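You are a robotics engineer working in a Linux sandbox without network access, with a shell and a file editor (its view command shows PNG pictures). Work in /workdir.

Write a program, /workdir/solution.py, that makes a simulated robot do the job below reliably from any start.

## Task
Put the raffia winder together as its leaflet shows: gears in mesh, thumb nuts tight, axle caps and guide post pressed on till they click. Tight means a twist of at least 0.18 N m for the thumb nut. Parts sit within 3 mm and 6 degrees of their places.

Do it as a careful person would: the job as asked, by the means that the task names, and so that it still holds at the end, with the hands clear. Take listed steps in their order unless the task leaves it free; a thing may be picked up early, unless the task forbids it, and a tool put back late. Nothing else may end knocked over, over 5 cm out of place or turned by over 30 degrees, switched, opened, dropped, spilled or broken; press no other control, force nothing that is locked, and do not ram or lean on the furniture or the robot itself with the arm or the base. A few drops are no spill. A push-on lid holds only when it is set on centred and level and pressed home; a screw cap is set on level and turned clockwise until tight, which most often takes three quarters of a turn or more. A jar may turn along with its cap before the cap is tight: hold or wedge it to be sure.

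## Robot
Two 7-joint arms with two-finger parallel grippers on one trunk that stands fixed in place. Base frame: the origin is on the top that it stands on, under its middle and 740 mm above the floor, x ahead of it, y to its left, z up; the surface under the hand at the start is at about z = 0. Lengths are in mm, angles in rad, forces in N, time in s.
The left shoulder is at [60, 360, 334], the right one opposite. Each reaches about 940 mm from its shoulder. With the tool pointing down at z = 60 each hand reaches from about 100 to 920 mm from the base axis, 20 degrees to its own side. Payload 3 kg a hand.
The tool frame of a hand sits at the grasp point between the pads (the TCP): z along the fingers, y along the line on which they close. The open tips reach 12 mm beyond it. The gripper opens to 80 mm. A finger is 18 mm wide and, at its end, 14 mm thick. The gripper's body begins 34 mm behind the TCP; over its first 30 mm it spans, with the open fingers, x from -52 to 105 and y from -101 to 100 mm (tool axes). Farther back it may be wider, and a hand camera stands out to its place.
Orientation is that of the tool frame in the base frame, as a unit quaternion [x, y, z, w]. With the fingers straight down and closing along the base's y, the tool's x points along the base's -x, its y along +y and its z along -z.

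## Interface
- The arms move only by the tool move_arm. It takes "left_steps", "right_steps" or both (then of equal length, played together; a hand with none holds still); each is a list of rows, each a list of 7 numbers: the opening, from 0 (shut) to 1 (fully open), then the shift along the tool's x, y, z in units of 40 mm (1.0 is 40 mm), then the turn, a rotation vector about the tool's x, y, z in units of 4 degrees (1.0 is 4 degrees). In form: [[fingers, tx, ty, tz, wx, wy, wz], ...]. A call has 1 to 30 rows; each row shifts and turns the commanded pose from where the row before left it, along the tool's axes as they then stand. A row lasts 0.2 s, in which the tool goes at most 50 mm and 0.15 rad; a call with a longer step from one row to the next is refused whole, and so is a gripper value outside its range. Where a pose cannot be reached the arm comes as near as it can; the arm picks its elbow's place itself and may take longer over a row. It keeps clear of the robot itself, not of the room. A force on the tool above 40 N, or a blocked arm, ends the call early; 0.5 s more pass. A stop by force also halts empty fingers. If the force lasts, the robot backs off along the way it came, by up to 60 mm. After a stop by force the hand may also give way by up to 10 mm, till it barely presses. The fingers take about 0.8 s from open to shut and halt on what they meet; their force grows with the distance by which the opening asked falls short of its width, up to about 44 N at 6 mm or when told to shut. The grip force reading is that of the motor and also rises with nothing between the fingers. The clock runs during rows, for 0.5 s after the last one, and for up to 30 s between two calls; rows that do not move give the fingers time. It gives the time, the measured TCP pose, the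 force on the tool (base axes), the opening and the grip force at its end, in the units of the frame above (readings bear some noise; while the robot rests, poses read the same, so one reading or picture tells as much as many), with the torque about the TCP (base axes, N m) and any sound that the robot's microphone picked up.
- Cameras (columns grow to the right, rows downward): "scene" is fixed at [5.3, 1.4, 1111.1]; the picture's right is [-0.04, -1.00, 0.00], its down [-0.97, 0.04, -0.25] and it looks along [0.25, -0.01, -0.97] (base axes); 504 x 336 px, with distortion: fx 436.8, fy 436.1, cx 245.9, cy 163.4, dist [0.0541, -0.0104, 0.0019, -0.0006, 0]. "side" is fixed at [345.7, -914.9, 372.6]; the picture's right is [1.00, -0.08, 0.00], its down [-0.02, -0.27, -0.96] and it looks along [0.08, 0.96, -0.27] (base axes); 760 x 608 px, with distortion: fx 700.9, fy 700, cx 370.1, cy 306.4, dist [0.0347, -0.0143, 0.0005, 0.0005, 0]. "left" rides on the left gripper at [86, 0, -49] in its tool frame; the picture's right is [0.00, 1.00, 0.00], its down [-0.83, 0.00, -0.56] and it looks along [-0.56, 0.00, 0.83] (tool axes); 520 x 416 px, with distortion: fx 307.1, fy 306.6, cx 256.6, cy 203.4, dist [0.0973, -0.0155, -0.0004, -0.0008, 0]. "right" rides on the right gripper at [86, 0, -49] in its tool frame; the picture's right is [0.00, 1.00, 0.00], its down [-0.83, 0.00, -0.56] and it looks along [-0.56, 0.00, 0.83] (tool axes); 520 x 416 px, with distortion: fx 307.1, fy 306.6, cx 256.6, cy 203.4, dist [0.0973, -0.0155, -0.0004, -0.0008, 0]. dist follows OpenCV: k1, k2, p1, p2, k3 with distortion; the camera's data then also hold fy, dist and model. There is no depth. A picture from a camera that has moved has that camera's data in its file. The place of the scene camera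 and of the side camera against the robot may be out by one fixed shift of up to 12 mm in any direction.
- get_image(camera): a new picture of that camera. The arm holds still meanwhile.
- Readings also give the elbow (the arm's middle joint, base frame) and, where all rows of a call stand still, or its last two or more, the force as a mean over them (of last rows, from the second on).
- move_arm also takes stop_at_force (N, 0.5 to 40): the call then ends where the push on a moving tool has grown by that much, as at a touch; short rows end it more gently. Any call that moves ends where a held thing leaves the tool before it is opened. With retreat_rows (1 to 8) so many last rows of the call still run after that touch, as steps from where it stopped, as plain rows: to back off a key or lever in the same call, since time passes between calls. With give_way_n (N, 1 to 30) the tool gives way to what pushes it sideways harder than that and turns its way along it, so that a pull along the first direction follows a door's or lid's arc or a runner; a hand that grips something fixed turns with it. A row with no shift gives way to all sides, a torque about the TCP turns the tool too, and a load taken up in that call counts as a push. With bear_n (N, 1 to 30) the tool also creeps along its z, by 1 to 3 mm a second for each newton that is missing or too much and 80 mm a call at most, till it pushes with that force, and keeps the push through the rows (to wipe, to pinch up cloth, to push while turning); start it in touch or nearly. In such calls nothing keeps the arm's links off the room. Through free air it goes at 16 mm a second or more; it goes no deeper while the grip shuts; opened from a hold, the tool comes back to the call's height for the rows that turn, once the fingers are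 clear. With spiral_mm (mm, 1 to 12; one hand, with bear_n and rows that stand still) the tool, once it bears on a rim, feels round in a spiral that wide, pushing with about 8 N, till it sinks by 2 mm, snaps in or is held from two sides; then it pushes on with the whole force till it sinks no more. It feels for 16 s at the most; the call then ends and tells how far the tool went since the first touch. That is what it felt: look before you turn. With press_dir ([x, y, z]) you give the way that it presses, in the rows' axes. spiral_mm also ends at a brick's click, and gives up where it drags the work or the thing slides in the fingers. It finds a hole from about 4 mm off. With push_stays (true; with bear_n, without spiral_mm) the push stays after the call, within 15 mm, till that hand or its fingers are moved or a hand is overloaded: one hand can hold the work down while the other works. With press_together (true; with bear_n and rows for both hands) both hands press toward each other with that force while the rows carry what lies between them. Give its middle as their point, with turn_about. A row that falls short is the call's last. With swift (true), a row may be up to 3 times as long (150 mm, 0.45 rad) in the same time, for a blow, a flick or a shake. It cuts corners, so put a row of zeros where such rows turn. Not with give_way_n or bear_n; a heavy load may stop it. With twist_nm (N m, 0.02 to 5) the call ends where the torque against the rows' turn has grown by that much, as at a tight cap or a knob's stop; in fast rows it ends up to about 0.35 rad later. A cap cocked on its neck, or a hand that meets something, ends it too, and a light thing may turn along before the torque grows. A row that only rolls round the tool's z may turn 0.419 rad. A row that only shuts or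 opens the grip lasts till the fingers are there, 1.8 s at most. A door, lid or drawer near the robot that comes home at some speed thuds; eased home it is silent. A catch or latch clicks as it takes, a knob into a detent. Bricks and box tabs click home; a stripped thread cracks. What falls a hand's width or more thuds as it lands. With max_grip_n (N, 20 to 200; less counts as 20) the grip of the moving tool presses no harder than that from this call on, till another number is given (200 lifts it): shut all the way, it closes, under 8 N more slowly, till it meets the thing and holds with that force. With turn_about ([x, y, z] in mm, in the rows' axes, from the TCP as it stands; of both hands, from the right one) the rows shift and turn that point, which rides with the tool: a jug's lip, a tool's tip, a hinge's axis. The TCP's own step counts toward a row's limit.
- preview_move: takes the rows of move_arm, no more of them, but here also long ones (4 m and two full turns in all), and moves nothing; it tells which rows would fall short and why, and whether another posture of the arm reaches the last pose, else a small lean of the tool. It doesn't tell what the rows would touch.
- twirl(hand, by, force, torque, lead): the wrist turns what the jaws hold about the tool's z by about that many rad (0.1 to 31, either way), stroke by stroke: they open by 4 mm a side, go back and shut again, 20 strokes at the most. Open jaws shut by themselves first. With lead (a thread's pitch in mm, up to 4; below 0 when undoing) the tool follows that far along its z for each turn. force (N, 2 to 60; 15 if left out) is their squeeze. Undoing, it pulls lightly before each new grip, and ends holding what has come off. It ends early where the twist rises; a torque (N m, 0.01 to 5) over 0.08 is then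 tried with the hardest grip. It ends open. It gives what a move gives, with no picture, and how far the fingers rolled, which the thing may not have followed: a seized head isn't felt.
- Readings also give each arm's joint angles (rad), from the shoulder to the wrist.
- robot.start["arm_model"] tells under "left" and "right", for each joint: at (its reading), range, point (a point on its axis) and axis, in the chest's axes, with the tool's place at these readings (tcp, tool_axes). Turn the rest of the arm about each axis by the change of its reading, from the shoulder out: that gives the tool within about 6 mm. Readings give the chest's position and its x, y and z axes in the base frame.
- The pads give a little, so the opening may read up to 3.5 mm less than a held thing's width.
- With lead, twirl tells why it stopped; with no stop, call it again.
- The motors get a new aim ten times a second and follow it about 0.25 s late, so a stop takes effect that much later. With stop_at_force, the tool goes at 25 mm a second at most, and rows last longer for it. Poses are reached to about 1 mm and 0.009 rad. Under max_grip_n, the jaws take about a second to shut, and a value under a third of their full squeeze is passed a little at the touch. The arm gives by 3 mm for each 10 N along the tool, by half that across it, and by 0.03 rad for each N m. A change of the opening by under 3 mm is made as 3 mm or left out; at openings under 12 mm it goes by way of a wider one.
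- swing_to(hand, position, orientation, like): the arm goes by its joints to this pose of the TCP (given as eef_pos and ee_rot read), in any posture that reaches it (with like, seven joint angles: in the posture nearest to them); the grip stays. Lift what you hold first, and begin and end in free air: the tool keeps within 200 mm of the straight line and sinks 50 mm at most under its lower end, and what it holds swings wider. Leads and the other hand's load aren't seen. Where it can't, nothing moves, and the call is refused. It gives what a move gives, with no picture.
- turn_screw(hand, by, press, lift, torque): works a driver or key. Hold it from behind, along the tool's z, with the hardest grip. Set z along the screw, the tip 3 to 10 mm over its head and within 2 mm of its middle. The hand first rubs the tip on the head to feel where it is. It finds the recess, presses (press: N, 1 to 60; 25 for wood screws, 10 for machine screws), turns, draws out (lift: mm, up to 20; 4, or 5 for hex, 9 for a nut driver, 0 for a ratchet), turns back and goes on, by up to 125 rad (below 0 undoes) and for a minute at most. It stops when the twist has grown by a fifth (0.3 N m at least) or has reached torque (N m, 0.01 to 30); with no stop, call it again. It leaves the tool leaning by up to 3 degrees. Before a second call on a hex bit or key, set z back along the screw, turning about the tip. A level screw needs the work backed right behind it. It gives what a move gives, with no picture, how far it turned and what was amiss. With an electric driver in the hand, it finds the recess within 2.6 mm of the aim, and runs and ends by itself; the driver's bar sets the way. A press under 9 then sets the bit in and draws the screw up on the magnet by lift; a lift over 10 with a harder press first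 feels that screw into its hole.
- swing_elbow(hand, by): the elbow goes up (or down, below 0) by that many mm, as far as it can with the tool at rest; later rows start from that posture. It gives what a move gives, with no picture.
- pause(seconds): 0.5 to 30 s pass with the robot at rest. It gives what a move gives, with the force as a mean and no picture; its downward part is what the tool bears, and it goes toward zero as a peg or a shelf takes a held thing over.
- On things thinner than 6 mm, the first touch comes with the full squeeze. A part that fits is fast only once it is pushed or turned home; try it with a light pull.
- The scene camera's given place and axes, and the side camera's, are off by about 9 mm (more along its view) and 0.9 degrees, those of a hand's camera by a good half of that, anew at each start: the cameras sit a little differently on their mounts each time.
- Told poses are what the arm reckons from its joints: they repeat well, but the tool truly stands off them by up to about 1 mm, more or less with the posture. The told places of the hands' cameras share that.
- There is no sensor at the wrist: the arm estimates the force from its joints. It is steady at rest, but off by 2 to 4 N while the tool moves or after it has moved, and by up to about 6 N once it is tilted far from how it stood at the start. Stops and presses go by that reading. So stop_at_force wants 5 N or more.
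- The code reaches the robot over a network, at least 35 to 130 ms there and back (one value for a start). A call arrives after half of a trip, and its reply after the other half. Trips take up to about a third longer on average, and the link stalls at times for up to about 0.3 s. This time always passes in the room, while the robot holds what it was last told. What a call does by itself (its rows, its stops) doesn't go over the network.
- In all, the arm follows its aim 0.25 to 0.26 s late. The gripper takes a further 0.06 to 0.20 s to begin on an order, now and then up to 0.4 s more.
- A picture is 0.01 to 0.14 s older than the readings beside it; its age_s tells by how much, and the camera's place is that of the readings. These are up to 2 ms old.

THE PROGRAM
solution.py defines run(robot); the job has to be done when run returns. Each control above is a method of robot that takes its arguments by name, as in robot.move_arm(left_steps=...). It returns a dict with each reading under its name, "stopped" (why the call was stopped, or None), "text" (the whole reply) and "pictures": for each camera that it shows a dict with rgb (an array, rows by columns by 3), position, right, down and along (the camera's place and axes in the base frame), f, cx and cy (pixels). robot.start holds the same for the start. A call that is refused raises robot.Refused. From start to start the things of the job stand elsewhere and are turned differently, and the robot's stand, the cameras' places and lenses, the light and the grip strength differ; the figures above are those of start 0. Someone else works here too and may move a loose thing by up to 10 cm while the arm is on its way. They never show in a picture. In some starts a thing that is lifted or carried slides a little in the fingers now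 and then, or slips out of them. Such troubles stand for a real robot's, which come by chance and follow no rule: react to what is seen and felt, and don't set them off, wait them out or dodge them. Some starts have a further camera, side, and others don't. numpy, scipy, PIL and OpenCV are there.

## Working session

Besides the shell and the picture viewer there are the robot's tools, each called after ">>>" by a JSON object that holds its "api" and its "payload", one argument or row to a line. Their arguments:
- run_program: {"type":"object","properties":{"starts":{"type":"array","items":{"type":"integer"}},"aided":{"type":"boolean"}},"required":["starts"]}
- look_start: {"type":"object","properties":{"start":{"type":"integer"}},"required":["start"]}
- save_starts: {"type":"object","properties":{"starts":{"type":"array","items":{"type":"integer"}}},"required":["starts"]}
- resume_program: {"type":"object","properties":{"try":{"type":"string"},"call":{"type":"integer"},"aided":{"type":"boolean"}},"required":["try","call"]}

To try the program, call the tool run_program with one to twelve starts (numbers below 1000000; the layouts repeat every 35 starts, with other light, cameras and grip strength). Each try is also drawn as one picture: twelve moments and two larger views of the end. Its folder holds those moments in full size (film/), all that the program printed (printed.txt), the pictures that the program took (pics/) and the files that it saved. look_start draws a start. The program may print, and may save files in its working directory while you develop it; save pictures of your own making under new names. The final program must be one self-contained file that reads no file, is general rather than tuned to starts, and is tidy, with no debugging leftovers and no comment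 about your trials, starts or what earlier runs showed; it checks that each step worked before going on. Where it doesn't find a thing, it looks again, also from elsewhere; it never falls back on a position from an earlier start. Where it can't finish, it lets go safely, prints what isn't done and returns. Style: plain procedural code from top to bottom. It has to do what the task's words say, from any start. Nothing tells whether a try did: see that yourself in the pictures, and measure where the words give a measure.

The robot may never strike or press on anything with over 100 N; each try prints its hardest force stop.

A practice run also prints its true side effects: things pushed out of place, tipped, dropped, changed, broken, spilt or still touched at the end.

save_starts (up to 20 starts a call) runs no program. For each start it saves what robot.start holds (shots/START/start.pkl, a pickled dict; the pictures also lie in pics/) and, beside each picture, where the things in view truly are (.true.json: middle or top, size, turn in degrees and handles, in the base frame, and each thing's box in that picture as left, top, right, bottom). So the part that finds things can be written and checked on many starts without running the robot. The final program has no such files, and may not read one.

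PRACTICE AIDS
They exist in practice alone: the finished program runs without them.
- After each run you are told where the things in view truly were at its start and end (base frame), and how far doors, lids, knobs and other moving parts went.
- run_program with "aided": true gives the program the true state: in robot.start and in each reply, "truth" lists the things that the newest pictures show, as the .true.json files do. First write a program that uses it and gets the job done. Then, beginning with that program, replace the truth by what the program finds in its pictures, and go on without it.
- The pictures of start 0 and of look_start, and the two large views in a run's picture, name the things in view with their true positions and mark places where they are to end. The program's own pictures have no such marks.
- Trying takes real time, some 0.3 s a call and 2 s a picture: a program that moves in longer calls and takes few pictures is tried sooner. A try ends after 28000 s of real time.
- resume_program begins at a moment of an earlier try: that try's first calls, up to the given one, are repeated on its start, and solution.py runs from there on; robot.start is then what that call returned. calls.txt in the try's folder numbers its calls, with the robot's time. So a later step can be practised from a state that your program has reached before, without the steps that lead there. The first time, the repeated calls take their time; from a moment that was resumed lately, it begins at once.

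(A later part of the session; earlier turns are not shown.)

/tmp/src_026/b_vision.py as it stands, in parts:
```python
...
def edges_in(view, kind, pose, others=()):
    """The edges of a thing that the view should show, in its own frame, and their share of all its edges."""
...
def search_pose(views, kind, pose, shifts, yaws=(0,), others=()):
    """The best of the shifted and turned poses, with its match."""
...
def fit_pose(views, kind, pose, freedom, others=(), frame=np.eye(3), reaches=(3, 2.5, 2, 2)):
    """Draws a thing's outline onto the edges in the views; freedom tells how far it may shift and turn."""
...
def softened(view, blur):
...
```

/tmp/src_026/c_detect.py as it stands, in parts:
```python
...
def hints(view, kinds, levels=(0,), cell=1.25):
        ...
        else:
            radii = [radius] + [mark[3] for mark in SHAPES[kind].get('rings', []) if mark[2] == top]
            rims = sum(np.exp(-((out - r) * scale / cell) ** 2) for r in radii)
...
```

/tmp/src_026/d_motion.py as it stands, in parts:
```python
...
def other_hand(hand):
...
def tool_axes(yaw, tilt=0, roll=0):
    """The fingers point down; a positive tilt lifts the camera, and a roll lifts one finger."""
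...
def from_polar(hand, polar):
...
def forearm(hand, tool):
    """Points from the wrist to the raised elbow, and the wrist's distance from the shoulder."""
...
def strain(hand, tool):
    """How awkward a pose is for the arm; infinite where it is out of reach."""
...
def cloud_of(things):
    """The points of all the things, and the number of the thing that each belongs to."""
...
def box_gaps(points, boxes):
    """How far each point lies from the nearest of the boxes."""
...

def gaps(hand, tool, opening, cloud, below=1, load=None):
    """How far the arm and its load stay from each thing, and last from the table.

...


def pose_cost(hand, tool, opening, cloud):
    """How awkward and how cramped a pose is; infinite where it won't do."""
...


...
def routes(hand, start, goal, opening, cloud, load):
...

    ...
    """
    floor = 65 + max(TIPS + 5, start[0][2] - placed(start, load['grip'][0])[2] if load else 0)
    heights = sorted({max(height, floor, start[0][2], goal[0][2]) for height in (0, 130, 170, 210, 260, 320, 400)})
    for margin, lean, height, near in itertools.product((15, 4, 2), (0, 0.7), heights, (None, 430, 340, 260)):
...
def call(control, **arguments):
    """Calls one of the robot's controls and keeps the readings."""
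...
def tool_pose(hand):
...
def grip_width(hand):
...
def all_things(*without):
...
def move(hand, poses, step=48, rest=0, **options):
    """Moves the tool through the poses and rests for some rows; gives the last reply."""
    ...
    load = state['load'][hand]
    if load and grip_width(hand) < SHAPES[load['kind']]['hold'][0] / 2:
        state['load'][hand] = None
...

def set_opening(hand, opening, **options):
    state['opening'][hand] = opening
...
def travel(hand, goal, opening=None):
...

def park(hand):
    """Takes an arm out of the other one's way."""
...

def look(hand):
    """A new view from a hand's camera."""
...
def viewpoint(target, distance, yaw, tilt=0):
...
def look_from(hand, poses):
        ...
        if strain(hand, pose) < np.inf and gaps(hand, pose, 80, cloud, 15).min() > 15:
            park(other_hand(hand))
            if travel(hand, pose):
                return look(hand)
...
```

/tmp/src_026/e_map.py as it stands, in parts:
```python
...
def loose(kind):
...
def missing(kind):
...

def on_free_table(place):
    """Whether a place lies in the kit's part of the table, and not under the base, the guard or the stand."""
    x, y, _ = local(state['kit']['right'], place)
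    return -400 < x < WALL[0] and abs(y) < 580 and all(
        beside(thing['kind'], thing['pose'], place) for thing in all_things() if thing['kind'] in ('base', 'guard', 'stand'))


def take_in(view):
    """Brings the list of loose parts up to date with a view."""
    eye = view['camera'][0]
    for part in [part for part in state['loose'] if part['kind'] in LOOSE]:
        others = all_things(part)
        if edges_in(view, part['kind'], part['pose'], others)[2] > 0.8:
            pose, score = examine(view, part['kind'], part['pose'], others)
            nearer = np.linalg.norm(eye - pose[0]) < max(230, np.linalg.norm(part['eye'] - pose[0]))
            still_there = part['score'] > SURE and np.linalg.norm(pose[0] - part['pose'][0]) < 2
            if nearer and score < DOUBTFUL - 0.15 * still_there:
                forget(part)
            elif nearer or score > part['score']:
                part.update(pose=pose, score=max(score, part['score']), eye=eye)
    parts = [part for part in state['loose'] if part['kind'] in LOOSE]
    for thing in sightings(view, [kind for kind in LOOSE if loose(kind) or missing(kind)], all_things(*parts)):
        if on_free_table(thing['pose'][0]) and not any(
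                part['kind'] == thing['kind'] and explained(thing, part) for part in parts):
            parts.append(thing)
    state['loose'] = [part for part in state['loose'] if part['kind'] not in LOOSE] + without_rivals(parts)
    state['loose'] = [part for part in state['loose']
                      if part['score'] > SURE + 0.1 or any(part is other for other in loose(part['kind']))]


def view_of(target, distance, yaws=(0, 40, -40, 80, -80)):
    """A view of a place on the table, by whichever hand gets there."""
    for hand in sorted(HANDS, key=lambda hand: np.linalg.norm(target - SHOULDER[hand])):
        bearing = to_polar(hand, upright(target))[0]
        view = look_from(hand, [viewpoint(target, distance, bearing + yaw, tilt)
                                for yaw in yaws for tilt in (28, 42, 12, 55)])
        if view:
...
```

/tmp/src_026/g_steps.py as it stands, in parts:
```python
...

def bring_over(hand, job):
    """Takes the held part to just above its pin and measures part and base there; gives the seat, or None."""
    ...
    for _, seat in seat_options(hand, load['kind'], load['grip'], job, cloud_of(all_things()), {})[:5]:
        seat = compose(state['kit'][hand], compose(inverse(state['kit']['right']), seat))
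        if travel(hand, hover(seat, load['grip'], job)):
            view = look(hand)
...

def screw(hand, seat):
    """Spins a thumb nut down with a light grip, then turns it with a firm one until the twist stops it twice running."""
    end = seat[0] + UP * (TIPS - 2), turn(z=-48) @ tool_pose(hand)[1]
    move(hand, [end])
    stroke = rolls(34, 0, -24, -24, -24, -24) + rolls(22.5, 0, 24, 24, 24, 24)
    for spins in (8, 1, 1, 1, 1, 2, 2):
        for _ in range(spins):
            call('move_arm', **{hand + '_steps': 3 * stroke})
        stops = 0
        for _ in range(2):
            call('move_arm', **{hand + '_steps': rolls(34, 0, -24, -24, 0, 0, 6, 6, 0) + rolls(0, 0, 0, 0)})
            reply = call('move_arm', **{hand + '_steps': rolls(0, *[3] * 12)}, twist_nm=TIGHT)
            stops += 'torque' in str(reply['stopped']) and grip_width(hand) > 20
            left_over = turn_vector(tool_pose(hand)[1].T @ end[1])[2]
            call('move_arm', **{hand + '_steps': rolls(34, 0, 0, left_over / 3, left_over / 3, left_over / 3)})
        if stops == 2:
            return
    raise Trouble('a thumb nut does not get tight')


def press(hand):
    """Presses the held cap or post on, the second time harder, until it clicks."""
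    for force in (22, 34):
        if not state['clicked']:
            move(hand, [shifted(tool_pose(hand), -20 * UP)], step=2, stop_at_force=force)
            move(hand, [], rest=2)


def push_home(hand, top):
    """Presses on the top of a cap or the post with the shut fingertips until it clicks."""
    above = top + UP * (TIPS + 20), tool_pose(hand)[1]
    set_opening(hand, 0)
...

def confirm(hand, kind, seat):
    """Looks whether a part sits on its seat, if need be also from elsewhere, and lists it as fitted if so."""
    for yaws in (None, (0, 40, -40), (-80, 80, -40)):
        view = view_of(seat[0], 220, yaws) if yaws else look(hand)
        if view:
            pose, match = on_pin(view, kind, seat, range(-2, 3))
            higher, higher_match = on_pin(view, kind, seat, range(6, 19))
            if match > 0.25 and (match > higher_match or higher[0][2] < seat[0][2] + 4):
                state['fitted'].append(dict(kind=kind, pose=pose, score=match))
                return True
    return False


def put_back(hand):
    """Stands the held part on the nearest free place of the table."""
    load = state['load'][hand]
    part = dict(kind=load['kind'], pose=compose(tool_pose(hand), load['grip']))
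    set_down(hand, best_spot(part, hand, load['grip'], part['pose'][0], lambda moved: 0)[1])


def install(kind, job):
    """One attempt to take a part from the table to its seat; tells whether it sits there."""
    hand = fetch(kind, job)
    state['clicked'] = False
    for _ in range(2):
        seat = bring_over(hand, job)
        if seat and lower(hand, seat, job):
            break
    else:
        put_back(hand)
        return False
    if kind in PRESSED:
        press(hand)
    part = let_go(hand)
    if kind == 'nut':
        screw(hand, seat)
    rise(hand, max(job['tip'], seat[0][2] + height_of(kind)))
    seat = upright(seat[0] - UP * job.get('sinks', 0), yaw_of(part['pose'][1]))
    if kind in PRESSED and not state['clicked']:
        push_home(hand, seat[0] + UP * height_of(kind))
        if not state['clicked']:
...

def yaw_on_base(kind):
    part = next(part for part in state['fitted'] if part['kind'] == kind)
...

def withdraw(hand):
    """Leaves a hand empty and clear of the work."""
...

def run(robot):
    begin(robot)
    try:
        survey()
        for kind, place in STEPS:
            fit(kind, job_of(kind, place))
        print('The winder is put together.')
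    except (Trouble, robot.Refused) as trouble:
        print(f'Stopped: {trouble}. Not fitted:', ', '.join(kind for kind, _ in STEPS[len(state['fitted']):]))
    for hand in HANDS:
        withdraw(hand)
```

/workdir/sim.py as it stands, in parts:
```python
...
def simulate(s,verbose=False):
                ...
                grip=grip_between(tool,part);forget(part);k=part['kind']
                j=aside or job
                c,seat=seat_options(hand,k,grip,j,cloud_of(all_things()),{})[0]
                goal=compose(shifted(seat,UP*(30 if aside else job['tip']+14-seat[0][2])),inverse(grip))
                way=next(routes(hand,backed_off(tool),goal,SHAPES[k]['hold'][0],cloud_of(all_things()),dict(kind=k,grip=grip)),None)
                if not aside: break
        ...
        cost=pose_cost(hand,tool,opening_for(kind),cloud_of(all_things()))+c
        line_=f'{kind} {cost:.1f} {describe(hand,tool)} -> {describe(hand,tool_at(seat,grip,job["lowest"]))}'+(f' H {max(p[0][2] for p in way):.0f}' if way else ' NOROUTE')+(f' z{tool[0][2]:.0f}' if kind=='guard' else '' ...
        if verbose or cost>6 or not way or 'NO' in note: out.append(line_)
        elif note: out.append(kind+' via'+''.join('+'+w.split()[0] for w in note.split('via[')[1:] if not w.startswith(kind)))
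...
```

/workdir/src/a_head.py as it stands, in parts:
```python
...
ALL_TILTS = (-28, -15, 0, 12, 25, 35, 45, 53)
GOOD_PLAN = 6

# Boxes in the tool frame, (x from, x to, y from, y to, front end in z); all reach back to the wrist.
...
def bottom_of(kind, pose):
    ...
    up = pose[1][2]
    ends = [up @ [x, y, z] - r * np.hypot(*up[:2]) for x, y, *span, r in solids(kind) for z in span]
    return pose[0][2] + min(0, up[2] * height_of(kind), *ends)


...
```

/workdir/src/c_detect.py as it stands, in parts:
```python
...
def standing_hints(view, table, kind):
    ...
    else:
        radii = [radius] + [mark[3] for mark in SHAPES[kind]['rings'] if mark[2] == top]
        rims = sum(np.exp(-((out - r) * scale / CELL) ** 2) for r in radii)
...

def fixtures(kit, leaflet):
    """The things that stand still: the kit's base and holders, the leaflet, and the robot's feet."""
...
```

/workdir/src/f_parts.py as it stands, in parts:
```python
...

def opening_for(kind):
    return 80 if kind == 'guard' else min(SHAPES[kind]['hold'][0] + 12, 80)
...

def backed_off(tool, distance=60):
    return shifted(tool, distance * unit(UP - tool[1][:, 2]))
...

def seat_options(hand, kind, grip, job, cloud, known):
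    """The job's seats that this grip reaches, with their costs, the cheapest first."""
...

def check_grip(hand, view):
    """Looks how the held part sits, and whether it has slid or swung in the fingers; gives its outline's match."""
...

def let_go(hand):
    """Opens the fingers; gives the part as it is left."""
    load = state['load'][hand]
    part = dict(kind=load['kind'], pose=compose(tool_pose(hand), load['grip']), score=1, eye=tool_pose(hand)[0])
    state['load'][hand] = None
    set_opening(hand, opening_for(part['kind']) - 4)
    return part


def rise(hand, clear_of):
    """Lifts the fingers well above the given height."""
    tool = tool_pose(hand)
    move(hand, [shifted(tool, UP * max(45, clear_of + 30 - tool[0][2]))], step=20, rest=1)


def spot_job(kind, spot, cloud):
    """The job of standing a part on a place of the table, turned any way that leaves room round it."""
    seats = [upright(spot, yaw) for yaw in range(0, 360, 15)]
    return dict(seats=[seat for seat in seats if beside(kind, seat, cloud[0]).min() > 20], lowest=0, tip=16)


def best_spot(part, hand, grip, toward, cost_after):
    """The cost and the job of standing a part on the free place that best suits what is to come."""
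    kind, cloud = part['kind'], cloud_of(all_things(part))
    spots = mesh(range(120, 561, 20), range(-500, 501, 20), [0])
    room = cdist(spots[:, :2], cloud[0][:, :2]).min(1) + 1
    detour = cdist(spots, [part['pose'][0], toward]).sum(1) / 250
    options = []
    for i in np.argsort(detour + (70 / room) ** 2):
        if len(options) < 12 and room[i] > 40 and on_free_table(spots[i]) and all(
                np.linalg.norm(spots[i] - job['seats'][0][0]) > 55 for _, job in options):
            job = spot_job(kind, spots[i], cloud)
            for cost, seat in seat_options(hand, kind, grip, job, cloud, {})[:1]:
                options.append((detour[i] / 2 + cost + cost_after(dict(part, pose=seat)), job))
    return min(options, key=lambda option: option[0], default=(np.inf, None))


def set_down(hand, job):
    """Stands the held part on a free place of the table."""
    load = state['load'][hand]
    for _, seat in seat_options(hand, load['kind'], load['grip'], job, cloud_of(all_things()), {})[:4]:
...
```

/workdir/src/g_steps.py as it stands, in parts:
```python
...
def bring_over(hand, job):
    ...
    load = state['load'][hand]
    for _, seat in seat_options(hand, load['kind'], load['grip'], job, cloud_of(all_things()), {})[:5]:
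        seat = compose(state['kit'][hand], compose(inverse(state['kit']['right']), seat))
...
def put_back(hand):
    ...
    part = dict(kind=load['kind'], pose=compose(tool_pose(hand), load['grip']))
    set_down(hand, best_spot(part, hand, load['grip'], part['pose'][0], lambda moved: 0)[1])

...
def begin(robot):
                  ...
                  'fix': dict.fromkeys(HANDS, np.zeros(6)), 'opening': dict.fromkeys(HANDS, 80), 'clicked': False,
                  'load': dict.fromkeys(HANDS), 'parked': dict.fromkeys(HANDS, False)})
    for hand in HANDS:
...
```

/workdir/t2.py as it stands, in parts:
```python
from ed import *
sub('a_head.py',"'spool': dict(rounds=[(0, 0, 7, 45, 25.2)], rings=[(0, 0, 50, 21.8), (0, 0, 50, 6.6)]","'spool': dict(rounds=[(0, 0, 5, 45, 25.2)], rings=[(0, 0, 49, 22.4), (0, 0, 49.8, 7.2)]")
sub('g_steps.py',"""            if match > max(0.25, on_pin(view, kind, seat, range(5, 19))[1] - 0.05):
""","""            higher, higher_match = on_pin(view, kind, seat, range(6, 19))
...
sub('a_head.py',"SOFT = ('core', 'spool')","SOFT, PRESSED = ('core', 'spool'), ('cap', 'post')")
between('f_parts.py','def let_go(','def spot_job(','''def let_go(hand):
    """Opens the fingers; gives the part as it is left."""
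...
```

```bash
cd /workdir; cat > q.py <<'E'
from ed import *
sub('c_detect.py', "SHAPES[kind]['rings'] if mark[2] == top]", "SHAPES[kind].get('rings', []) if mark[2] == top]")
sub('c_detect.py', "def fixtures(", '''def find_guard(view, near):
    """The guard's best pose round a place, level or not, and its outline's match."""
    blurred, shifts = softened(view, 2), mesh(range(-120, 121, 5), range(-120, 121, 5), [0])
    found = [search_pose([blurred], 'guard', upright(near + level * UP), shifts, range(yaw, yaw + 30, 3))
             for level in (5, 45) for yaw in range(0, 180, 30)]
    poses = [(pose[0], pose[1] @ turn(z=yaw)) for pose, _ in found for yaw in (0, 180)]
    freedom, reaches = np.array([9, 9, 25, 12, 12, 3]), (9, 9, 7, 7, 5, 5, 4, 3, 2, 2)
    return max((fit_pose([view], 'guard', pose, freedom, reaches=reaches) for pose in poses), key=lambda fit: fit[1])


def fixtures(''')

# ---- motion
between('d_motion.py', "def gaps(hand", "def pose_cost", '''def hand_boxes(opening):
    fingers = FINGER_BOXES + np.array([0, 0, 1, 1, 0]) * opening / 2
    return np.vstack([BODY_BOXES, fingers, fingers[:, [0, 1, 3, 2, 4]] * [1, 1, -1, -1, 1]])


def lowest_corner(tool, boxes):
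    return placed(tool, np.stack([boxes[:, [i, j, 4]] for i in (0, 1) for j in (2, 3)]))[..., 2].min()


def gaps(hand, tool, opening, cloud, below=1, load=None):
    """How far the arm and its load stay from each thing, and last from the table.

    Whatever lies more than `below` under the fingertips and the load doesn't count.
    """
    (points, owners), boxes = cloud, hand_boxes(opening)
    carried = load and compose(tool, load['grip'])
    bottom = bottom_of(load['kind'], carried) if load else np.inf
    lowest = min(lowest_corner(tool, boxes), bottom)
    near = (points[:, 2] > lowest - below) & (np.abs(points - placed(tool, [0, 0, -90])).max(1) < 190)
    found = box_gaps(local(tool, points[near]), boxes)
    if load:
        under = np.maximum(bottom - points[near, 2], 0)
        found = np.minimum(found, np.hypot(beside(load['kind'], carried, points[near]), under))
    result = np.full(owners[-1] + 2, 99.0)
    np.minimum.at(result, owners[near], found)
    high = (points[:, 2] > 110) & (np.abs(points[:, :2] - SHOULDER[hand][:2]).max(1) > 80)
    np.minimum.at(result, owners[high], cdist(points[high], forearm(hand, tool)[0]).min(1) - 68)
    result[-1] = lowest_corner(tool, BODY_BOXES)
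    return result


''')
sub('d_motion.py', "    floor = 65 + max(TIPS + 5, start[0][2] - placed(start, load['grip'][0])[2] if load else 0)\n",
 "    hanging = start[0][2] - bottom_of(load['kind'], compose(start, load['grip'])) if load else 0\n    floor = 65 + max(TIPS + 5, hanging)\n")
between('d_motion.py', "    if load and grip_width(hand) <", "def set_opening", '''    if load and (grip_width(hand) < load['width'] / 2 or 'left the tool' in str(reply['stopped'])):
        state['load'][hand] = None
        note_fall(load['kind'], tool_pose(hand)[0])
        raise Slip(f'the {load["kind"]} slipped from the fingers')
    return reply


def note_fall(kind, place):
    """Notes that a part lies near a place in an unknown attitude, and is to be looked for next."""
    state['last seen'][kind] = place * [1, 1, 0]
    state['fallen'].add(kind)
    state['to find'].add(kind)


''')
between('d_motion.py', "def park(hand", "def look(hand", '''def park(hand, busy=None):
    """Takes an arm well clear of the work and of the place where the other one is to be busy."""
    def clear(tool):
        return busy is None or np.linalg.norm((tool[0] - busy)[:2]) > 270

    if state['parked'][hand] and clear(tool_pose(hand)):
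        return
    goals = [from_polar(hand, [SIDE[hand] * bearing, distance, height, 0, 0, 0])
             for bearing in (55, 35, 15, -5, -25, -135) for distance, height in ((400, 330), (340, 420), (270, 330))]
    for goal in sorted(goals, key=clear, reverse=True):
        if gaps(hand, goal, 80, cloud_of(all_things())).min() > 45 and travel(hand, goal):
            state['parked'][hand] = True
            return


''')
sub('d_motion.py', "            park(other_hand(hand))\n", "            park(other_hand(hand), pose[0])\n")

# ---- map
between('e_map.py', "def on_free_table", "def view_of", '''def on_free_table(place):
    """Whether a place lies in the kit's part of the table, and not under the base, the guard or the stand."""
    x, y, _ = local(state['kit']['right'], place)
    covers = [thing for thing in all_things() if thing['kind'] in ('base', 'guard', 'stand')]
    return -400 < x < WALL[0] and abs(y) < 580 and not level_at(place, covers)


def take_in(view):
    """Brings the list of loose parts up to date with a view."""
    eye = view['camera'][0]
    if missing('guard'):
        pose, score = find_guard(view, state['last seen']['guard'])
        state['loose'] += [dict(kind='guard', pose=pose, score=score)] * bool(score > SURE)
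    for part in [part for part in state['loose'] if part['kind'] in LOOSE]:
        others = all_things(part)
        if edges_in(view, part['kind'], part['pose'], others)[2] > 0.8:
            pose, score = examine(view, part['kind'], part['pose'], others)
            nearer = np.linalg.norm(eye - pose[0]) < max(230, np.linalg.norm(part['eye'] - pose[0]))
            still_there = part['score'] > SURE and np.linalg.norm(pose[0] - part['pose'][0]) < 2
            if nearer and score < DOUBTFUL - 0.15 * still_there:
                forget(part)
            elif nearer or score > part['score']:
                part.update(pose=pose, score=max(score, part['score'] * still_there), eye=eye)
    parts = [part for part in state['loose'] if part['kind'] in LOOSE]
    for thing in sightings(view, [kind for kind in LOOSE if loose(kind) or missing(kind)], all_things(*parts)):
        kind, pose = thing['kind'], thing['pose']
        if (bottom_of(kind, pose) > 3 or on_free_table(middle_of(kind, pose))) and not any(
                part['kind'] == kind and explained(thing, part) for part in parts):
            parts.append(thing)
    state['loose'] = [part for part in state['loose'] if part['kind'] not in LOOSE] + without_rivals(parts)
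    state['loose'] = [part for part in state['loose']
                      if part['score'] > SURE + 0.1 or any(part is other for other in loose(part['kind']))]


''')

# ---- parts
between('f_parts.py', "def opening_for(", "def backed_off", '''def standing(part):
    return lean_of(part['kind'], part['pose']) < 10 or part['kind'] == 'guard'


def hold_of(part):
    """The width at which a part is gripped, and where the fingertips go. A fallen one is held at its widest."""
    kind, pose = part['kind'], part['pose']
    if standing(part):
        return SHAPES[kind]['hold'][0], pose[0] + SHAPES[kind]['hold'][1] * UP
    _, _, bottom, top, radius = solids(kind)[0]
    middle = placed(pose, [0, 0, (bottom + top) / 2])
    return 2 * radius, middle - UP * min(8, middle[2] - bottom_of(kind, pose) - 1.7)


def load_of(part, tool):
    """A part as the fingers hold it from this pose: its grip, how far they shift it, and how wide they open."""
    position, axes = compose(inverse(tool), part['pose'])
    width, tips = hold_of(part)
    shift = local(tool, tips)[1]
    return dict(kind=part['kind'], grip=(position - [0, shift, 0], axes), width=width, shift=abs(shift),
                opening=min(width + 12 + 2 * abs(shift), 80), standing=standing(part))


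def guard_grips(pose):
    """Tool poses across the guard, with costs. Near the leaflet they are off its middle and rolled away."""
    for depth, roll, off, along, yaw in mesh((5, 2.5, 0, -1), (0, 4, 8), (0, 4, 8, 14), range(-42, 43, 7), (90, -90)):
        sunk = depth + (22 + off / 2) * np.sin(np.radians(roll))
        tool = compose(pose, ([-off, along, TIPS - sunk], turn(y=-roll) @ tool_axes(yaw)))
        fingers = hand_boxes(min(56 + 2 * off, 80))[len(BODY_BOXES):]
        if lowest_corner(tool, fingers) > 0.5 and (roll < 8 or off > ONLY_SLID):
            yield tool, (along / 40) ** 2 + roll / 4 + off / 8 + (2 if off > ONLY_SLID else (5 - depth) ** 2 / 6)


def grips_of(part, tilts):
    """Tool poses from which a part can be gripped, with costs. A fallen one needs scope for tilting the tool."""
    kind, pose = part['kind'], part['pose']
    if kind == 'guard':
        yield from guard_grips(pose)
        return
    tips, axis = hold_of(part)[1], pose[1][:, 2]
    yaws = range(0, 360, 15) if abs(axis[2]) > 0.98 else np.degrees(np.arctan2(axis[1], axis[0])) + np.array([0, 180])
    for (tilt, off), yaw in itertools.product([(tilt, 0) for tilt in tilts] + [(0, -4), (0, 4), (tilts[-1], 4)], yaws):
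        axes, middle = tool_axes(yaw, tilt), np.array([off - 5 * np.sin(np.radians(tilt)), 0, 8])
        lowest = min(axes[2] @ ([x, 0, TIPS] - middle) for x in (-9, 9))
        cost = (tilt / 22) ** 2 if standing(part) else min(
            lean_of(kind, (tips, tool_axes(0, end) @ axes.T @ pose[1])) for end in (-28, 55)) % 90 / 5
        yield (tips - lowest * UP - axes @ middle, axes), cost + abs(off) / 4


''')
between('f_parts.py', "def seat_options(", "def check_grip", '''def seat_options(hand, load, job, cloud, known):
    """The job's seats that a load reaches, with their costs, the cheapest first."""
    options, opening = [], min(load['width'] + 8, 80)
    for seat in job['seats']:
        tool = tool_at(seat, load['grip'], job['lowest'])
        key = hand, *np.round(tool[0]), *np.round(tool[1].flat, 2)
        if key not in known:
            above = hover(seat, load['grip'], job)
            target, eye = local(state['kit'][hand], placed(above, [[0, 0, 0], CAMERA_PLACE]))
            known[key] = pose_cost(hand, tool, opening, cloud) + strain(hand, above) / 4
            known[key] += 2 * behind_shape('base', target[None], eye, 8)[0]
            known[key] += sum(pose_cost(hand, (tool[0], turn(z=swing) @ tool[1]), opening + 4, cloud) / 4
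                              for swing in job.get('swing', ()))
        options.append((known[key], seat))
    return sorted((option for option in options if option[0] < np.inf), key=lambda option: option[0])


def grip_options(part, tilts, without=()):
    """The hands and tool poses that can take a part, with their costs, the cheapest first."""
    cloud, options = cloud_of(all_things(*without)), []
    for tool, cost in grips_of(part, tilts):
        for hand in HANDS:
            tried = any(hand == other and np.linalg.norm(pose[0] - tool[0]) < 12
                        and np.linalg.norm(turn_vector(pose[1].T @ tool[1])) < 7 for other, pose in state['no good'])
            if not tried and strain(hand, backed_off(tool)) < np.inf:
                options.append((cost + pose_cost(hand, tool, load_of(part, tool)['opening'], cloud), hand, tool))
    return sorted((option for option in options if option[0] < np.inf), key=lambda option: option[0])


def direct_plan(part, job, without=()):
    """The cost, hand and tool pose of the best grip that takes a part straight to its seat."""
    cloud, known, best = cloud_of(all_things(part, *without)), {}, (np.inf, None, None)
    for cost, hand, tool in grip_options(part, job['tilts'], without) if standing(part) else ():
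        cost += 0.4 * state['parked'][hand]
        if cost < best[0]:
            seats = seat_options(hand, load_of(part, tool), job, cloud, known)
            if seats and cost + seats[0][0] < best[0]:
                best = cost + seats[0][0], hand, tool
    return best


def look_closely(part, view):
    """Measures a part anew from nearby; tells whether it still lies as it did, apart from a small shift."""
    kind, before = part['kind'], part['pose']
    take_in(view)
    if kind not in LOOSE:
        others, free = all_things(part), 3 * (kind in state['fallen'])
        pose, _ = search_pose([view], kind, before, mesh(range(-5, 6), range(-5, 6), [0]), range(-3, 4), others)
        part['pose'], match = fit_pose([view], kind, pose, np.array([2, 2, 0.2 + free, free, free, 1]), others)
        if match < 0.25:
            forget(part)
            note_fall(kind, before[0])
    turned = turn_vector(part['pose'][1] @ before[1].T) if kind == 'guard' else np.degrees(
        np.cross(part['pose'][1][:, 2], before[1][:, 2]))
    return any(other is part for other in state['loose']) and np.linalg.norm(turned) < 5 \\
        and abs(lean_of(kind, part['pose']) - lean_of(kind, before)) < 5 \\
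        and (kind in EITHER_WAY_UP or part['pose'][1][:, 2] @ before[1][:, 2] > 0)


def pick_up(part, hand, tool):
    """Looks at a part from nearby, grips it and lifts it; tells whether it is in the hand.

    A part that the fingers have to shift far is only slid to where the next grip can be a firm one.
    """
    load, tips = load_of(part, tool), hold_of(part)[1]
    park(other_hand(hand), tool[0])
    if not travel(hand, backed_off(tool), load['opening']):
        state['no good'].append((hand, tool))
        return False
    if not look_closely(part, look(hand)):
        return False
    tool = shifted(tool, hold_of(part)[1] - tips)
    if pose_cost(hand, tool, load['opening'], cloud_of(all_things())) == np.inf:
        return False
    touched = move(hand, [backed_off(tool, 40), tool], step=5, rest=1, stop_at_force=10)['stopped']
    if np.linalg.norm(tool_pose(hand)[0] - tool[0]) < (2.5 if touched else 5):
        set_opening(hand, 0, max_grip_n=20 if part['kind'] in SOFT or load['shift'] > ONLY_SLID else 200)
    if not -5 < grip_width(hand) - load['width'] < 2:
        state['no good'].append((hand, tool))
        part['score'] = min(part['score'], SURE - 0.05)
    elif load['shift'] > ONLY_SLID:
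        part['pose'] = shifted(part['pose'], (tool[0] - hold_of(part)[1]) * [1, 1, 0] @ np.outer(*[tool[1][:, 1]] * 2))
    else:
        forget(part)
        state['load'][hand] = load_of(part, tool_pose(hand))
    if not state['load'][hand]:
        set_opening(hand, min(load['opening'], load['width'] + 12))
    move(hand, [backed_off(tool)], step=20)
    return bool(state['load'][hand])


''')
between('f_parts.py', "def let_go(", None, '''def let_go(hand):
    """Opens the fingers; gives the part as it is left."""
    load = state['load'][hand]
    part = dict(kind=load['kind'], pose=compose(tool_pose(hand), load['grip']), score=1, eye=tool_pose(hand)[0])
    state['load'][hand] = None
    set_opening(hand, min(load['width'] + 8, 80))
    return part


def rise(hand, clear_of):
    """Lifts the fingers well above the given height."""
    tool = tool_pose(hand)
    move(hand, [shifted(tool, UP * max(45, clear_of + 30 - tool[0][2]))], step=20, rest=1)


def spot_job(load, spot, cloud):
    """The job of leaving a part on a place of the table, turned any way that leaves room round it.

    A fallen part is tilted toward upright with the tool, as far as the hand clears the table with a small drop.
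    """
    kind, seats = load['kind'], []
    for axes in [np.eye(3)] if load['standing'] else [tool_axes(0, tilt) @ load['grip'][1] for tilt in END_TILTS]:
        seat = resting(kind, spot, axes)
        drop = max(0, 3.5 * (not load['standing']) - lowest_corner(tool_at(seat, load['grip']), hand_boxes(0)))
        seats += [(lean_of(kind, seat) + 2 * drop, axes, drop)] * bool(drop < 14)
    seats = [shifted(resting(kind, spot, turn(z=yaw) @ axes), drop * UP)
             for _, axes, drop in sorted(seats, key=lambda seat: seat[0])[:2] for yaw in range(0, 360, 15)]
    return dict(seats=[seat for seat in seats if beside(kind, seat, cloud[0]).min() > 20], spot=spot, lowest=0,
                tip=16 + max(seat[0][2] for seat in seats))


def best_spots(part, hand, load, toward, cost_after):
    """The cost of leaving a part on the free place that best suits what is to come, and the best few such jobs."""
    cloud = cloud_of(all_things(part))
    spots = mesh(range(120, 561, 20), range(-500, 501, 20), [0])
    room = cdist(spots[:, :2], cloud[0][:, :2]).min(1) + 1
    cramped = (70 / room) ** 2 * (1 if load['standing'] else 4)
    detour = cdist(spots, [part['pose'][0], toward]).sum(1) / 250
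    options = []
    for i in np.argsort(detour + cramped):
        if len(options) < 12 and room[i] > 40 and on_free_table(spots[i]) and all(
                np.linalg.norm(spots[i] - job['spot']) > 55 for _, job in options):
            job = spot_job(load, spots[i], cloud)
            for cost, seat in seat_options(hand, load, job, cloud, {})[:1]:
                cost += cost_after(dict(part, pose=upright(spots[i], yaw_of(seat[1]))))
                options.append((cost + detour[i] / 2 + cramped[i] / 2 * (not load['standing']), job))
    options.sort(key=lambda option: option[0])
    return options[0][0] if options else np.inf, [job for _, job in options[:4]]


def set_down(hand, jobs):
    """Leaves the held part on the first free place that it gets to, or else right below; tells which it was."""
    load, cloud = state['load'][hand], cloud_of(all_things())
    options = ((seat, job) for job in jobs for _, seat in seat_options(hand, load, job, cloud, {})[:2])
    seat = next((seat for seat, job in options if travel(hand, hover(seat, load['grip'], job))), None)
    if seat and load['standing']:
        check_grip(hand, look(hand))
    tool = tool_pose(hand)
    lowest = tool_at(seat, load['grip'])[0][2] - 2 if seat else TIPS
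    move(hand, [shifted(tool, UP * (lowest - tool[0][2]))], step=4, stop_at_force=7)
    part = let_go(hand)
    if seat and load['standing'] and lean_of(load['kind'], part['pose']) < 15:
        state['loose'].append(dict(part, pose=upright(part['pose'][0] * [1, 1, 0], yaw_of(part['pose'][1]))))
    else:
        note_fall(load['kind'], tool[0])
    rise(hand, part['pose'][0][2] + height_of(load['kind']))
    return bool(seat)


def aside_plan(part, toward, cost_after):
    """The cost, hand, tool pose and jobs of the best way to stand a part elsewhere on the table."""
    options, best = grip_options(part, ALL_TILTS), (np.inf, None, None, None)
    for hand in HANDS:
        for cost, _, tool in [option for option in options if option[1] == hand][:1 if standing(part) else 3]:
            if cost + 3 < best[0]:
                spot_cost, jobs = best_spots(part, hand, load_of(part, tool), toward, cost_after)
                best = min(best, (cost + spot_cost, hand, tool, jobs), key=lambda plan: plan[0])
    return best


def clear_away(part, place):
    """The plan that takes a part well away from a place."""
    return aside_plan(part, part['pose'][0], lambda left: (90 / (beside(left['kind'], left['pose'], place) + 1)) ** 4)


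def next_move(kind, job):
    """The part to pick up next for a job, the hand, its pose, and the jobs of setting it down on the way, if any.

    A part that lies on the work comes first. One that no grip takes straight to its seat goes by way of the
    table, and one that is hemmed in is freed. If none is to be seen, it may lie under the guard.
    """
    parts = [part for part in loose(kind) if bottom_of(kind, part['pose']) > 8] or loose(kind)
    plans = [(*direct_plan(part, job), None, part) for part in parts] + [(np.inf, None, None, None, None)]
    for part in parts:
        if min(plan[0] for plan in plans) > GOOD_PLAN:
            plan = aside_plan(part, job['seats'][0][0], lambda left: direct_plan(left, job, [part])[0])
            plans.append((*plan, part))
    for part, other in itertools.product(parts, state['loose']):
        if min(plan[0] for plan in plans) > 2 * GOOD_PLAN and other is not part and other['kind'] != 'post' and \\
                beside(other['kind'], other['pose'], part['pose'][0]) < 110:
            for freed, _, _ in grip_options(part, ALL_TILTS, [other])[:1]:
                cost, *plan = clear_away(other, part['pose'][0])
                plans.append((cost + freed + 3, *plan, other))
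    for guard in [guard for guard in loose('guard') if guard['pose'][0][2] > 8 and not parts]:
        state['last seen'][kind] = guard['pose'][0] * [1, 1, 0]
        plans.append((*clear_away(guard, guard['pose'][0]), guard))
    cost, hand, tool, aside, part = min(plans, key=lambda plan: plan[0])
    if cost == np.inf:
        raise Trouble(f'the {kind} cannot be gripped' if parts else f'no {kind} is to be seen')
    return part, hand, tool, aside


def fetch(kind, job):
    """Gets a part into a hand, in a grip that suits its seat; gives the hand."""
    searched = False
    for _ in range(30):
        while state['to find']:
            search_for([state['to find'].pop()])
        if not searched and not any(part['score'] > SURE for part in loose(kind)):
            search_for([kind])
        part, hand, tool, aside = next_move(kind, job)
        searched = part['kind'] != kind
        if pick_up(part, hand, tool):
            if not aside:
                return hand
            if not set_down(hand, aside):
                state['no good'].append((hand, tool))
            searched = False
    raise Trouble(f'the {kind} does not stay in the fingers')
''')
sub('a_head.py', "GOOD_PLAN = 6\n", "END_TILTS = (-28, -20, 45, 55, 62, 70)  # for leaving a fallen part\nONLY_SLID = 12  # a part that lies farther off the fingers' middle is not lifted\nGOOD_PLAN = 6\n")

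# ---- steps
sub('g_steps.py', "seat_options(hand, load['kind'], load['grip'], job, cloud_of(all_things()), {})[:5]", "seat_options(hand, load, job, cloud_of(all_things()), {})[:5]")
sub('g_steps.py', "set_down(hand, best_spot(part, hand, load['grip'], part['pose'][0], lambda moved: 0)[1])", "set_down(hand, best_spots(part, hand, load, part['pose'][0], lambda left: 0)[1])")
sub('g_steps.py', "'load': dict.fromkeys(HANDS), 'parked': dict.fromkeys(HANDS, False)})", "'load': dict.fromkeys(HANDS), 'parked': dict.fromkeys(HANDS, False), 'fallen': set(),\n                  'to find': set()})")
E
python q.py; grep -n "opening_for\|grip_between\|best_spot(" src/*.py sim.py
```

```text
sim.py:23:                if not next(routes(hand,home,backed_off(tool),opening_for(part['kind']),cloud_of(all_things()),None),None):
sim.py:25:                grip=grip_between(tool,part);forget(part);k=part['kind']
sim.py:37:        cost=pose_cost(hand,tool,opening_for(kind),cloud_of(all_things()))+c
```

```bash
cd /workdir; cat > q.py <<'E'
from ed import *
sub('a_head.py', '''    ends = [up @ [x, y, z] - r * np.hypot(*up[:2]) for x, y, *span, r in solids(kind) for z in span]
''', '''    ends = [up @ [x, y, z] - r * np.hypot(*up[:2]) for x, y, *span, r in solids(kind) for z in span]
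    ends += [up[2] * z - np.abs(up[:2]) @ block[2:] for block in SHAPES[kind].get('blocks', []) for z in block[:2]]
''')
sub('f_parts.py', '''        cost = (tilt / 22) ** 2 if standing(part) else min(
            lean_of(kind, (tips, tool_axes(0, end) @ axes.T @ pose[1])) for end in (-28, 55)) % 90 / 5
''', '''        left = min(lean_of(kind, (tips, tool_axes(0, end) @ axes.T @ pose[1])) for end in (-28, 55))
        cost = (tilt / 22) ** 2 if standing(part) else (left - max(lean_of(kind, pose) - 85, 0)) / 5
''')
between('f_parts.py', "def look_closely(", "def check_grip", '''def look_closely(part, view, tool):
    """Measures a part anew from nearby; gives the tool pose that follows it, or None if it lies otherwise."""
    kind, before, tips = part['kind'], part['pose'], hold_of(part)[1]
    take_in(view)
    if kind not in LOOSE:
        others, free = all_things(part), 3 * (kind in state['fallen'])
        pose, _ = search_pose([view], kind, before, mesh(range(-4, 5), range(-4, 5), [0]), range(-2, 3), others)
        part['pose'], match = fit_pose([view], kind, pose, np.array([2, 2, 0.2 + free, free, free, 1]), others)
        if match < 0.2:
            forget(part)
            note_fall(kind, before[0])
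    agreement = before[1][:, 2] @ part['pose'][1][:, 2]
    if all(other is not part for other in state['loose']) or (
            abs(agreement) if kind in EITHER_WAY_UP else agreement) < np.cos(np.radians(6)):
        return None
    if kind == 'guard':
        return compose(part['pose'], compose(inverse(before), tool))
    return shifted(tool, hold_of(part)[1] - tips)


def note_miss(part, hand, tool):
    """Notes a grip that has failed. What cannot be gripped three times over is taken for something else."""
    state['no good'].append((hand, tool))
    part['misses'] = part.get('misses', 0) + 1
    if part['misses'] == 3 and part['kind'] in LOOSE:
        forget(part)
        state['fixed'].append(part)


def pick_up(part, hand, tool):
    """Looks at a part from nearby, grips it and lifts it; tells whether it is in the hand.

    A part that the fingers have to shift far is only slid to where the next grip can be a firm one.
    """
    load = load_of(part, tool)
    park(other_hand(hand), tool[0])
    if not travel(hand, backed_off(tool), load['opening']):
        state['no good'].append((hand, tool))
        return False
    tool = look_closely(part, look(hand), tool)
    if not tool or pose_cost(hand, tool, load['opening'], cloud_of(all_things())) == np.inf:
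        return False
    touched = move(hand, [backed_off(tool, 40), tool], step=5, rest=1, stop_at_force=10)['stopped']
    if np.linalg.norm(tool_pose(hand)[0] - tool[0]) < (2.5 if touched else 5):
        set_opening(hand, 0, max_grip_n=20 if part['kind'] in SOFT or load['shift'] > ONLY_SLID else 200)
    if not -5 < grip_width(hand) - load['width'] < 2:
        note_miss(part, hand, tool)
    elif load['shift'] > ONLY_SLID:
        part['pose'] = shifted(part['pose'], (compose(tool, load['grip'])[0] - part['pose'][0]) * [1, 1, 0])
    else:
        forget(part)
        state['load'][hand] = load_of(part, tool_pose(hand))
    if not state['load'][hand]:
        set_opening(hand, min(load['opening'], load['width'] + 12))
    move(hand, [backed_off(tool)], step=20)
    return bool(state['load'][hand])


''')
between('f_parts.py', "    kind, seats = load['kind'], []\n", "def best_spots", '''    kind, options = load['kind'], []
    for axes in [tool_axes(0, tilt) @ load['grip'][1] for tilt in END_TILTS]:
        seat = resting(kind, spot, axes)
        drop = max(0, 3.5 - lowest_corner(tool_at(seat, load['grip']), hand_boxes(0)))
        options.append((lean_of(kind, seat) + drop ** 2 / 8, axes, drop))
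    _, axes, drop = (0, np.eye(3), 0) if load['standing'] else min(options, key=lambda option: option[0])
    seats = [shifted(resting(kind, spot, turn(z=yaw) @ axes), drop * UP) for yaw in range(0, 360, 15)]
    return dict(seats=[seat for seat in seats if beside(kind, seat, cloud[0]).min() > 20], spot=spot, lowest=0,
                tip=16 + seats[0][0][2])


''')
sub('f_parts.py', "plans.append((cost + freed + 3, *plan, other))", "plans.append((cost + freed + (3 if standing(part) else 12), *plan, other))")
between('g_steps.py', "def screw(", "def press(", '''def screw(hand, seat):
    """Spins a thumb nut down with a light grip, then turns it with a firm one; tells whether it has got tight.

    It is tight when the twist ends two strokes running.
    """
    end = seat[0] + UP * (TIPS - 2), turn(z=-48) @ tool_pose(hand)[1]
    spin = 3 * (rolls(34, 0, -24, -24, -24, -24) + rolls(22.5, 0, 24, 24, 24, 24))
    regrip = rolls(34, 0, -24, -24, 0, 0, 6, 6, 0) + rolls(0, 0, 0, 0)
    state['opening'][hand], jams = 34, 0

    def play(rows, **options):
        stopped = str(call('move_arm', **{hand + '_steps': rows}, **options)['stopped'] or '')
        tight = 'torque' in stopped and grip_width(hand) > 20
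        if stopped or options:
            set_opening(hand, 34)
            move(hand, [end])
        return 'tight' if tight else 'jammed' if stopped else 'free'

    if move(hand, [end], stop_at_force=20)['stopped']:
        return False
    for spins in (8, 1, 1, 1, 1, 2, 2):
        results = [play(spin) for _ in range(spins)]
        for _ in range(2):
            results += [play(regrip), play(rolls(0, *[3] * 12), twist_nm=TIGHT)]
        jams += results.count('jammed')
        if results.count('tight') == 2 or jams > 2:
            break
    return results.count('tight') == 2


''')
between('g_steps.py', "def confirm(", "def yaw_on_base", '''def confirm(hand, kind, seat):
    """Looks whether a part sits on its seat, if need be also from elsewhere, and lists it as fitted if so."""
    for yaws in (None, (0, 40, -40), (-80, 80, -40)):
        view = view_of(seat[0], 220, yaws, (0, -12, 12, 28)) if yaws else look(hand)
        if view:
            pose, match = on_pin(view, kind, seat, range(-2, 3))
            higher, higher_match = on_pin(view, kind, seat, range(6, 19))
            if match > 0.25 and (match > higher_match - 0.1 or higher[0][2] < seat[0][2] + 4):
                state['fitted'].append(dict(kind=kind, pose=pose, score=match))
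                return True
    note_fall(kind, seat[0])
    return False


def put_back(hand):
    """Leaves whatever a hand holds on the nearest free place of the table."""
    load = state['load'][hand]
    if load:
        part = dict(kind=load['kind'], pose=compose(tool_pose(hand), load['grip']))
        set_down(hand, best_spots(part, hand, load, part['pose'][0], lambda left: 0)[1])


def deliver(hand, job):
    """Takes the held part down its pin and lets go; gives where it is, or None if it has had to be put back."""
    for _ in range(2):
        seat = bring_over(hand, job)
        if seat and lower(hand, seat, job):
            if state['load'][hand]['kind'] in PRESSED:
                press(hand)
            return upright(seat[0], yaw_of(let_go(hand)['pose'][1]))
    put_back(hand)
    return None


def caught_by_pin(hand, load, job):
    """The seat of a part that has slipped right above its pin and dropped onto it, or None."""
    seat = seat_for(hand, job['seats'][0])
    if np.linalg.norm((compose(tool_pose(hand), load['grip'])[0] - seat[0])[:2]) < 8:
        set_opening(hand, min(load['width'] + 8, 80))
        rise(hand, job['tip'])
        if on_pin(look(hand), load['kind'], seat, range(-2, 3))[1] > SURE:
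            state['to find'].discard(load['kind'])
            return seat
    return None


def install(kind, job):
    """One attempt to take a part from the table to its seat; tells whether it sits there."""
    hand = fetch(kind, job)
    state['clicked'], load = False, state['load'][hand]
    try:
        seat = deliver(hand, job)
    except Slip:
        seat = caught_by_pin(hand, load, job)
        if not seat:
            raise
    if not seat:
        return False
    tight = kind != 'nut' or screw(hand, seat)
    rise(hand, max(job['tip'], seat[0][2] + height_of(kind)))
    seat = shifted(seat, -UP * job.get('sinks', 0))
    if kind in PRESSED and not state['clicked']:
        push_home(hand, seat[0] + UP * height_of(kind))
    if not tight or kind in PRESSED and not state['clicked']:
        raise Trouble(f'the {kind} does not ' + ('click' if tight else 'get tight'))
    return confirm(hand, kind, seat)


def fit(kind, job):
    """Fits a part, beginning anew if it jams or is lost on the way."""
    for _ in range(8):
        try:
            if install(kind, job):
                return
        except Slip as slip:
            print(f'Looking for it again: {slip}.')
    raise Trouble(f'the {kind} does not get to its seat')


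''')
sub('g_steps.py', '''def bring_over(hand, job):''', '''def seat_for(hand, seat):
    """A seat as the given hand finds it."""
    return compose(state['kit'][hand], compose(inverse(state['kit']['right']), seat))


def bring_over(hand, job):''')
sub('g_steps.py', "        seat = compose(state['kit'][hand], compose(inverse(state['kit']['right']), seat))\n        if travel", "        seat = seat_for(hand, seat)\n        if travel")
between('g_steps.py', "def withdraw(", None, '''def run(robot):
    begin(robot)
    try:
        survey()
        for kind, place in STEPS:
            fit(kind, job_of(kind, place))
        print('The winder is put together.')
    except (Trouble, robot.Refused) as trouble:
        print(f'Stopped: {trouble}. Not fitted:', ', '.join(kind for kind, _ in STEPS[len(state['fitted']):]))
    for hand, action in itertools.product(HANDS, (put_back, park)):
        try:
            action(hand)
        except (Trouble, robot.Refused) as trouble:
            print(f'While clearing the {hand} hand: {trouble}.')
''')
sub('e_map.py', "def view_of(target, distance, yaws=(0, 40, -40, 80, -80)):", "def view_of(target, distance, yaws=(0, 40, -40, 80, -80), tilts=(28, 42, 12, 55)):")
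sub('e_map.py', '''[viewpoint(target, distance, bearing + yaw, tilt)
                                for yaw in yaws for tilt in (28, 42, 12, 55)])''', '''[viewpoint(target, distance, bearing + yaw, tilt) for tilt in tilts for yaw in yaws])''' if 0 else '''[viewpoint(target, distance, bearing + yaw, tilt) for yaw in yaws for tilt in tilts])''')
s=open('sim.py').read()
s=s.replace("'parked': dict.fromkeys(HANDS, False)})","'parked': dict.fromkeys(HANDS, False),'fallen':set(),'to find':set()})")
s=s.replace("opening_for(part['kind'])","load_of(part,tool)['opening']").replace("grip=grip_between(tool,part);forget(part)","load=load_of(part,tool);grip=load['grip']\n                if load['shift']>ONLY_SLID:\n                    part['pose']=shifted(part['pose'],(compose(tool,grip)[0]-part['pose'][0])*[1,1,0]);note+=f' NUDGE[{describe(hand,tool)} z{tool[0][2]:.0f}]';continue\n                forget(part)")
s=s.replace("j=aside or job","j=aside[0] if aside else job").replace("seat_options(hand,k,grip,j,","seat_options(hand,load,j,").replace("dict(kind=k,grip=grip)","load").replace("opening_for(kind)","load['opening']")
s=s.replace("f' z{tool[0][2]:.0f}' if kind=='guard'","f' z{tool[0][2]:.0f} sh{load[\"shift\"]:.0f}' if kind=='guard'").replace("or 'NO' in note:","or 'NO' in note or kind=='guard':")
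open('sim.py','w').write(s)
E
python q.py; export OMP_NUM_THREADS=1 OPENBLAS_NUM_THREADS=1; (LX=158 python sim.py q 18 32 0 6 & LX=166 python sim.py q 15 16 30 14; wait) 2>&1 | cut -c1-420
```

```text
18 22s guard FAIL the guard cannot be gripped [115.   0.]  | nut via | reel via
32 22s guard FAIL the guard cannot be gripped [115.   0.]  | nut via | flange via
15 52s small gear via | guard 4.3 r464 y67 ro-4 -> r349 y68 ro-4 H 170 z23 sh1 NUDGE[r464 y67 ro-4 z23] | nut via | wheel via
0 37s small gear via | pillar 1.0 r413 y-1 t12 -> r578 y4 t12 H 130 via[pillar l165 y16 t45 > l338 y7 t45 d178 NOROUTE] | pillar via | guard FAIL the guard cannot be gripped [115.   0.]  | core via | spool via
16 46s middle gear via | guard 4.1 r512 y56 ro-4 -> r398 y55 ro-4 H 170 z23 sh1 NUDGE[r511 y56 ro-4 z23] | nut via | reel via
6 42s pillar via | guard FAIL the guard cannot be gripped [115.   0.]  | nut via
30 39s guard 4.4 r645 y41 ro-4 -> r539 y37 ro-4 H 170 z23 sh1 NUDGE[r644 y41 ro-4 z23] | nut via
14 60s bush via | large gear via | guard 4.1 r573 y48 ro-4 -> r463 y45 ro-4 H 170 z23 sh1 NUDGE[r573 y48 ro-4 z23] | nut via
```

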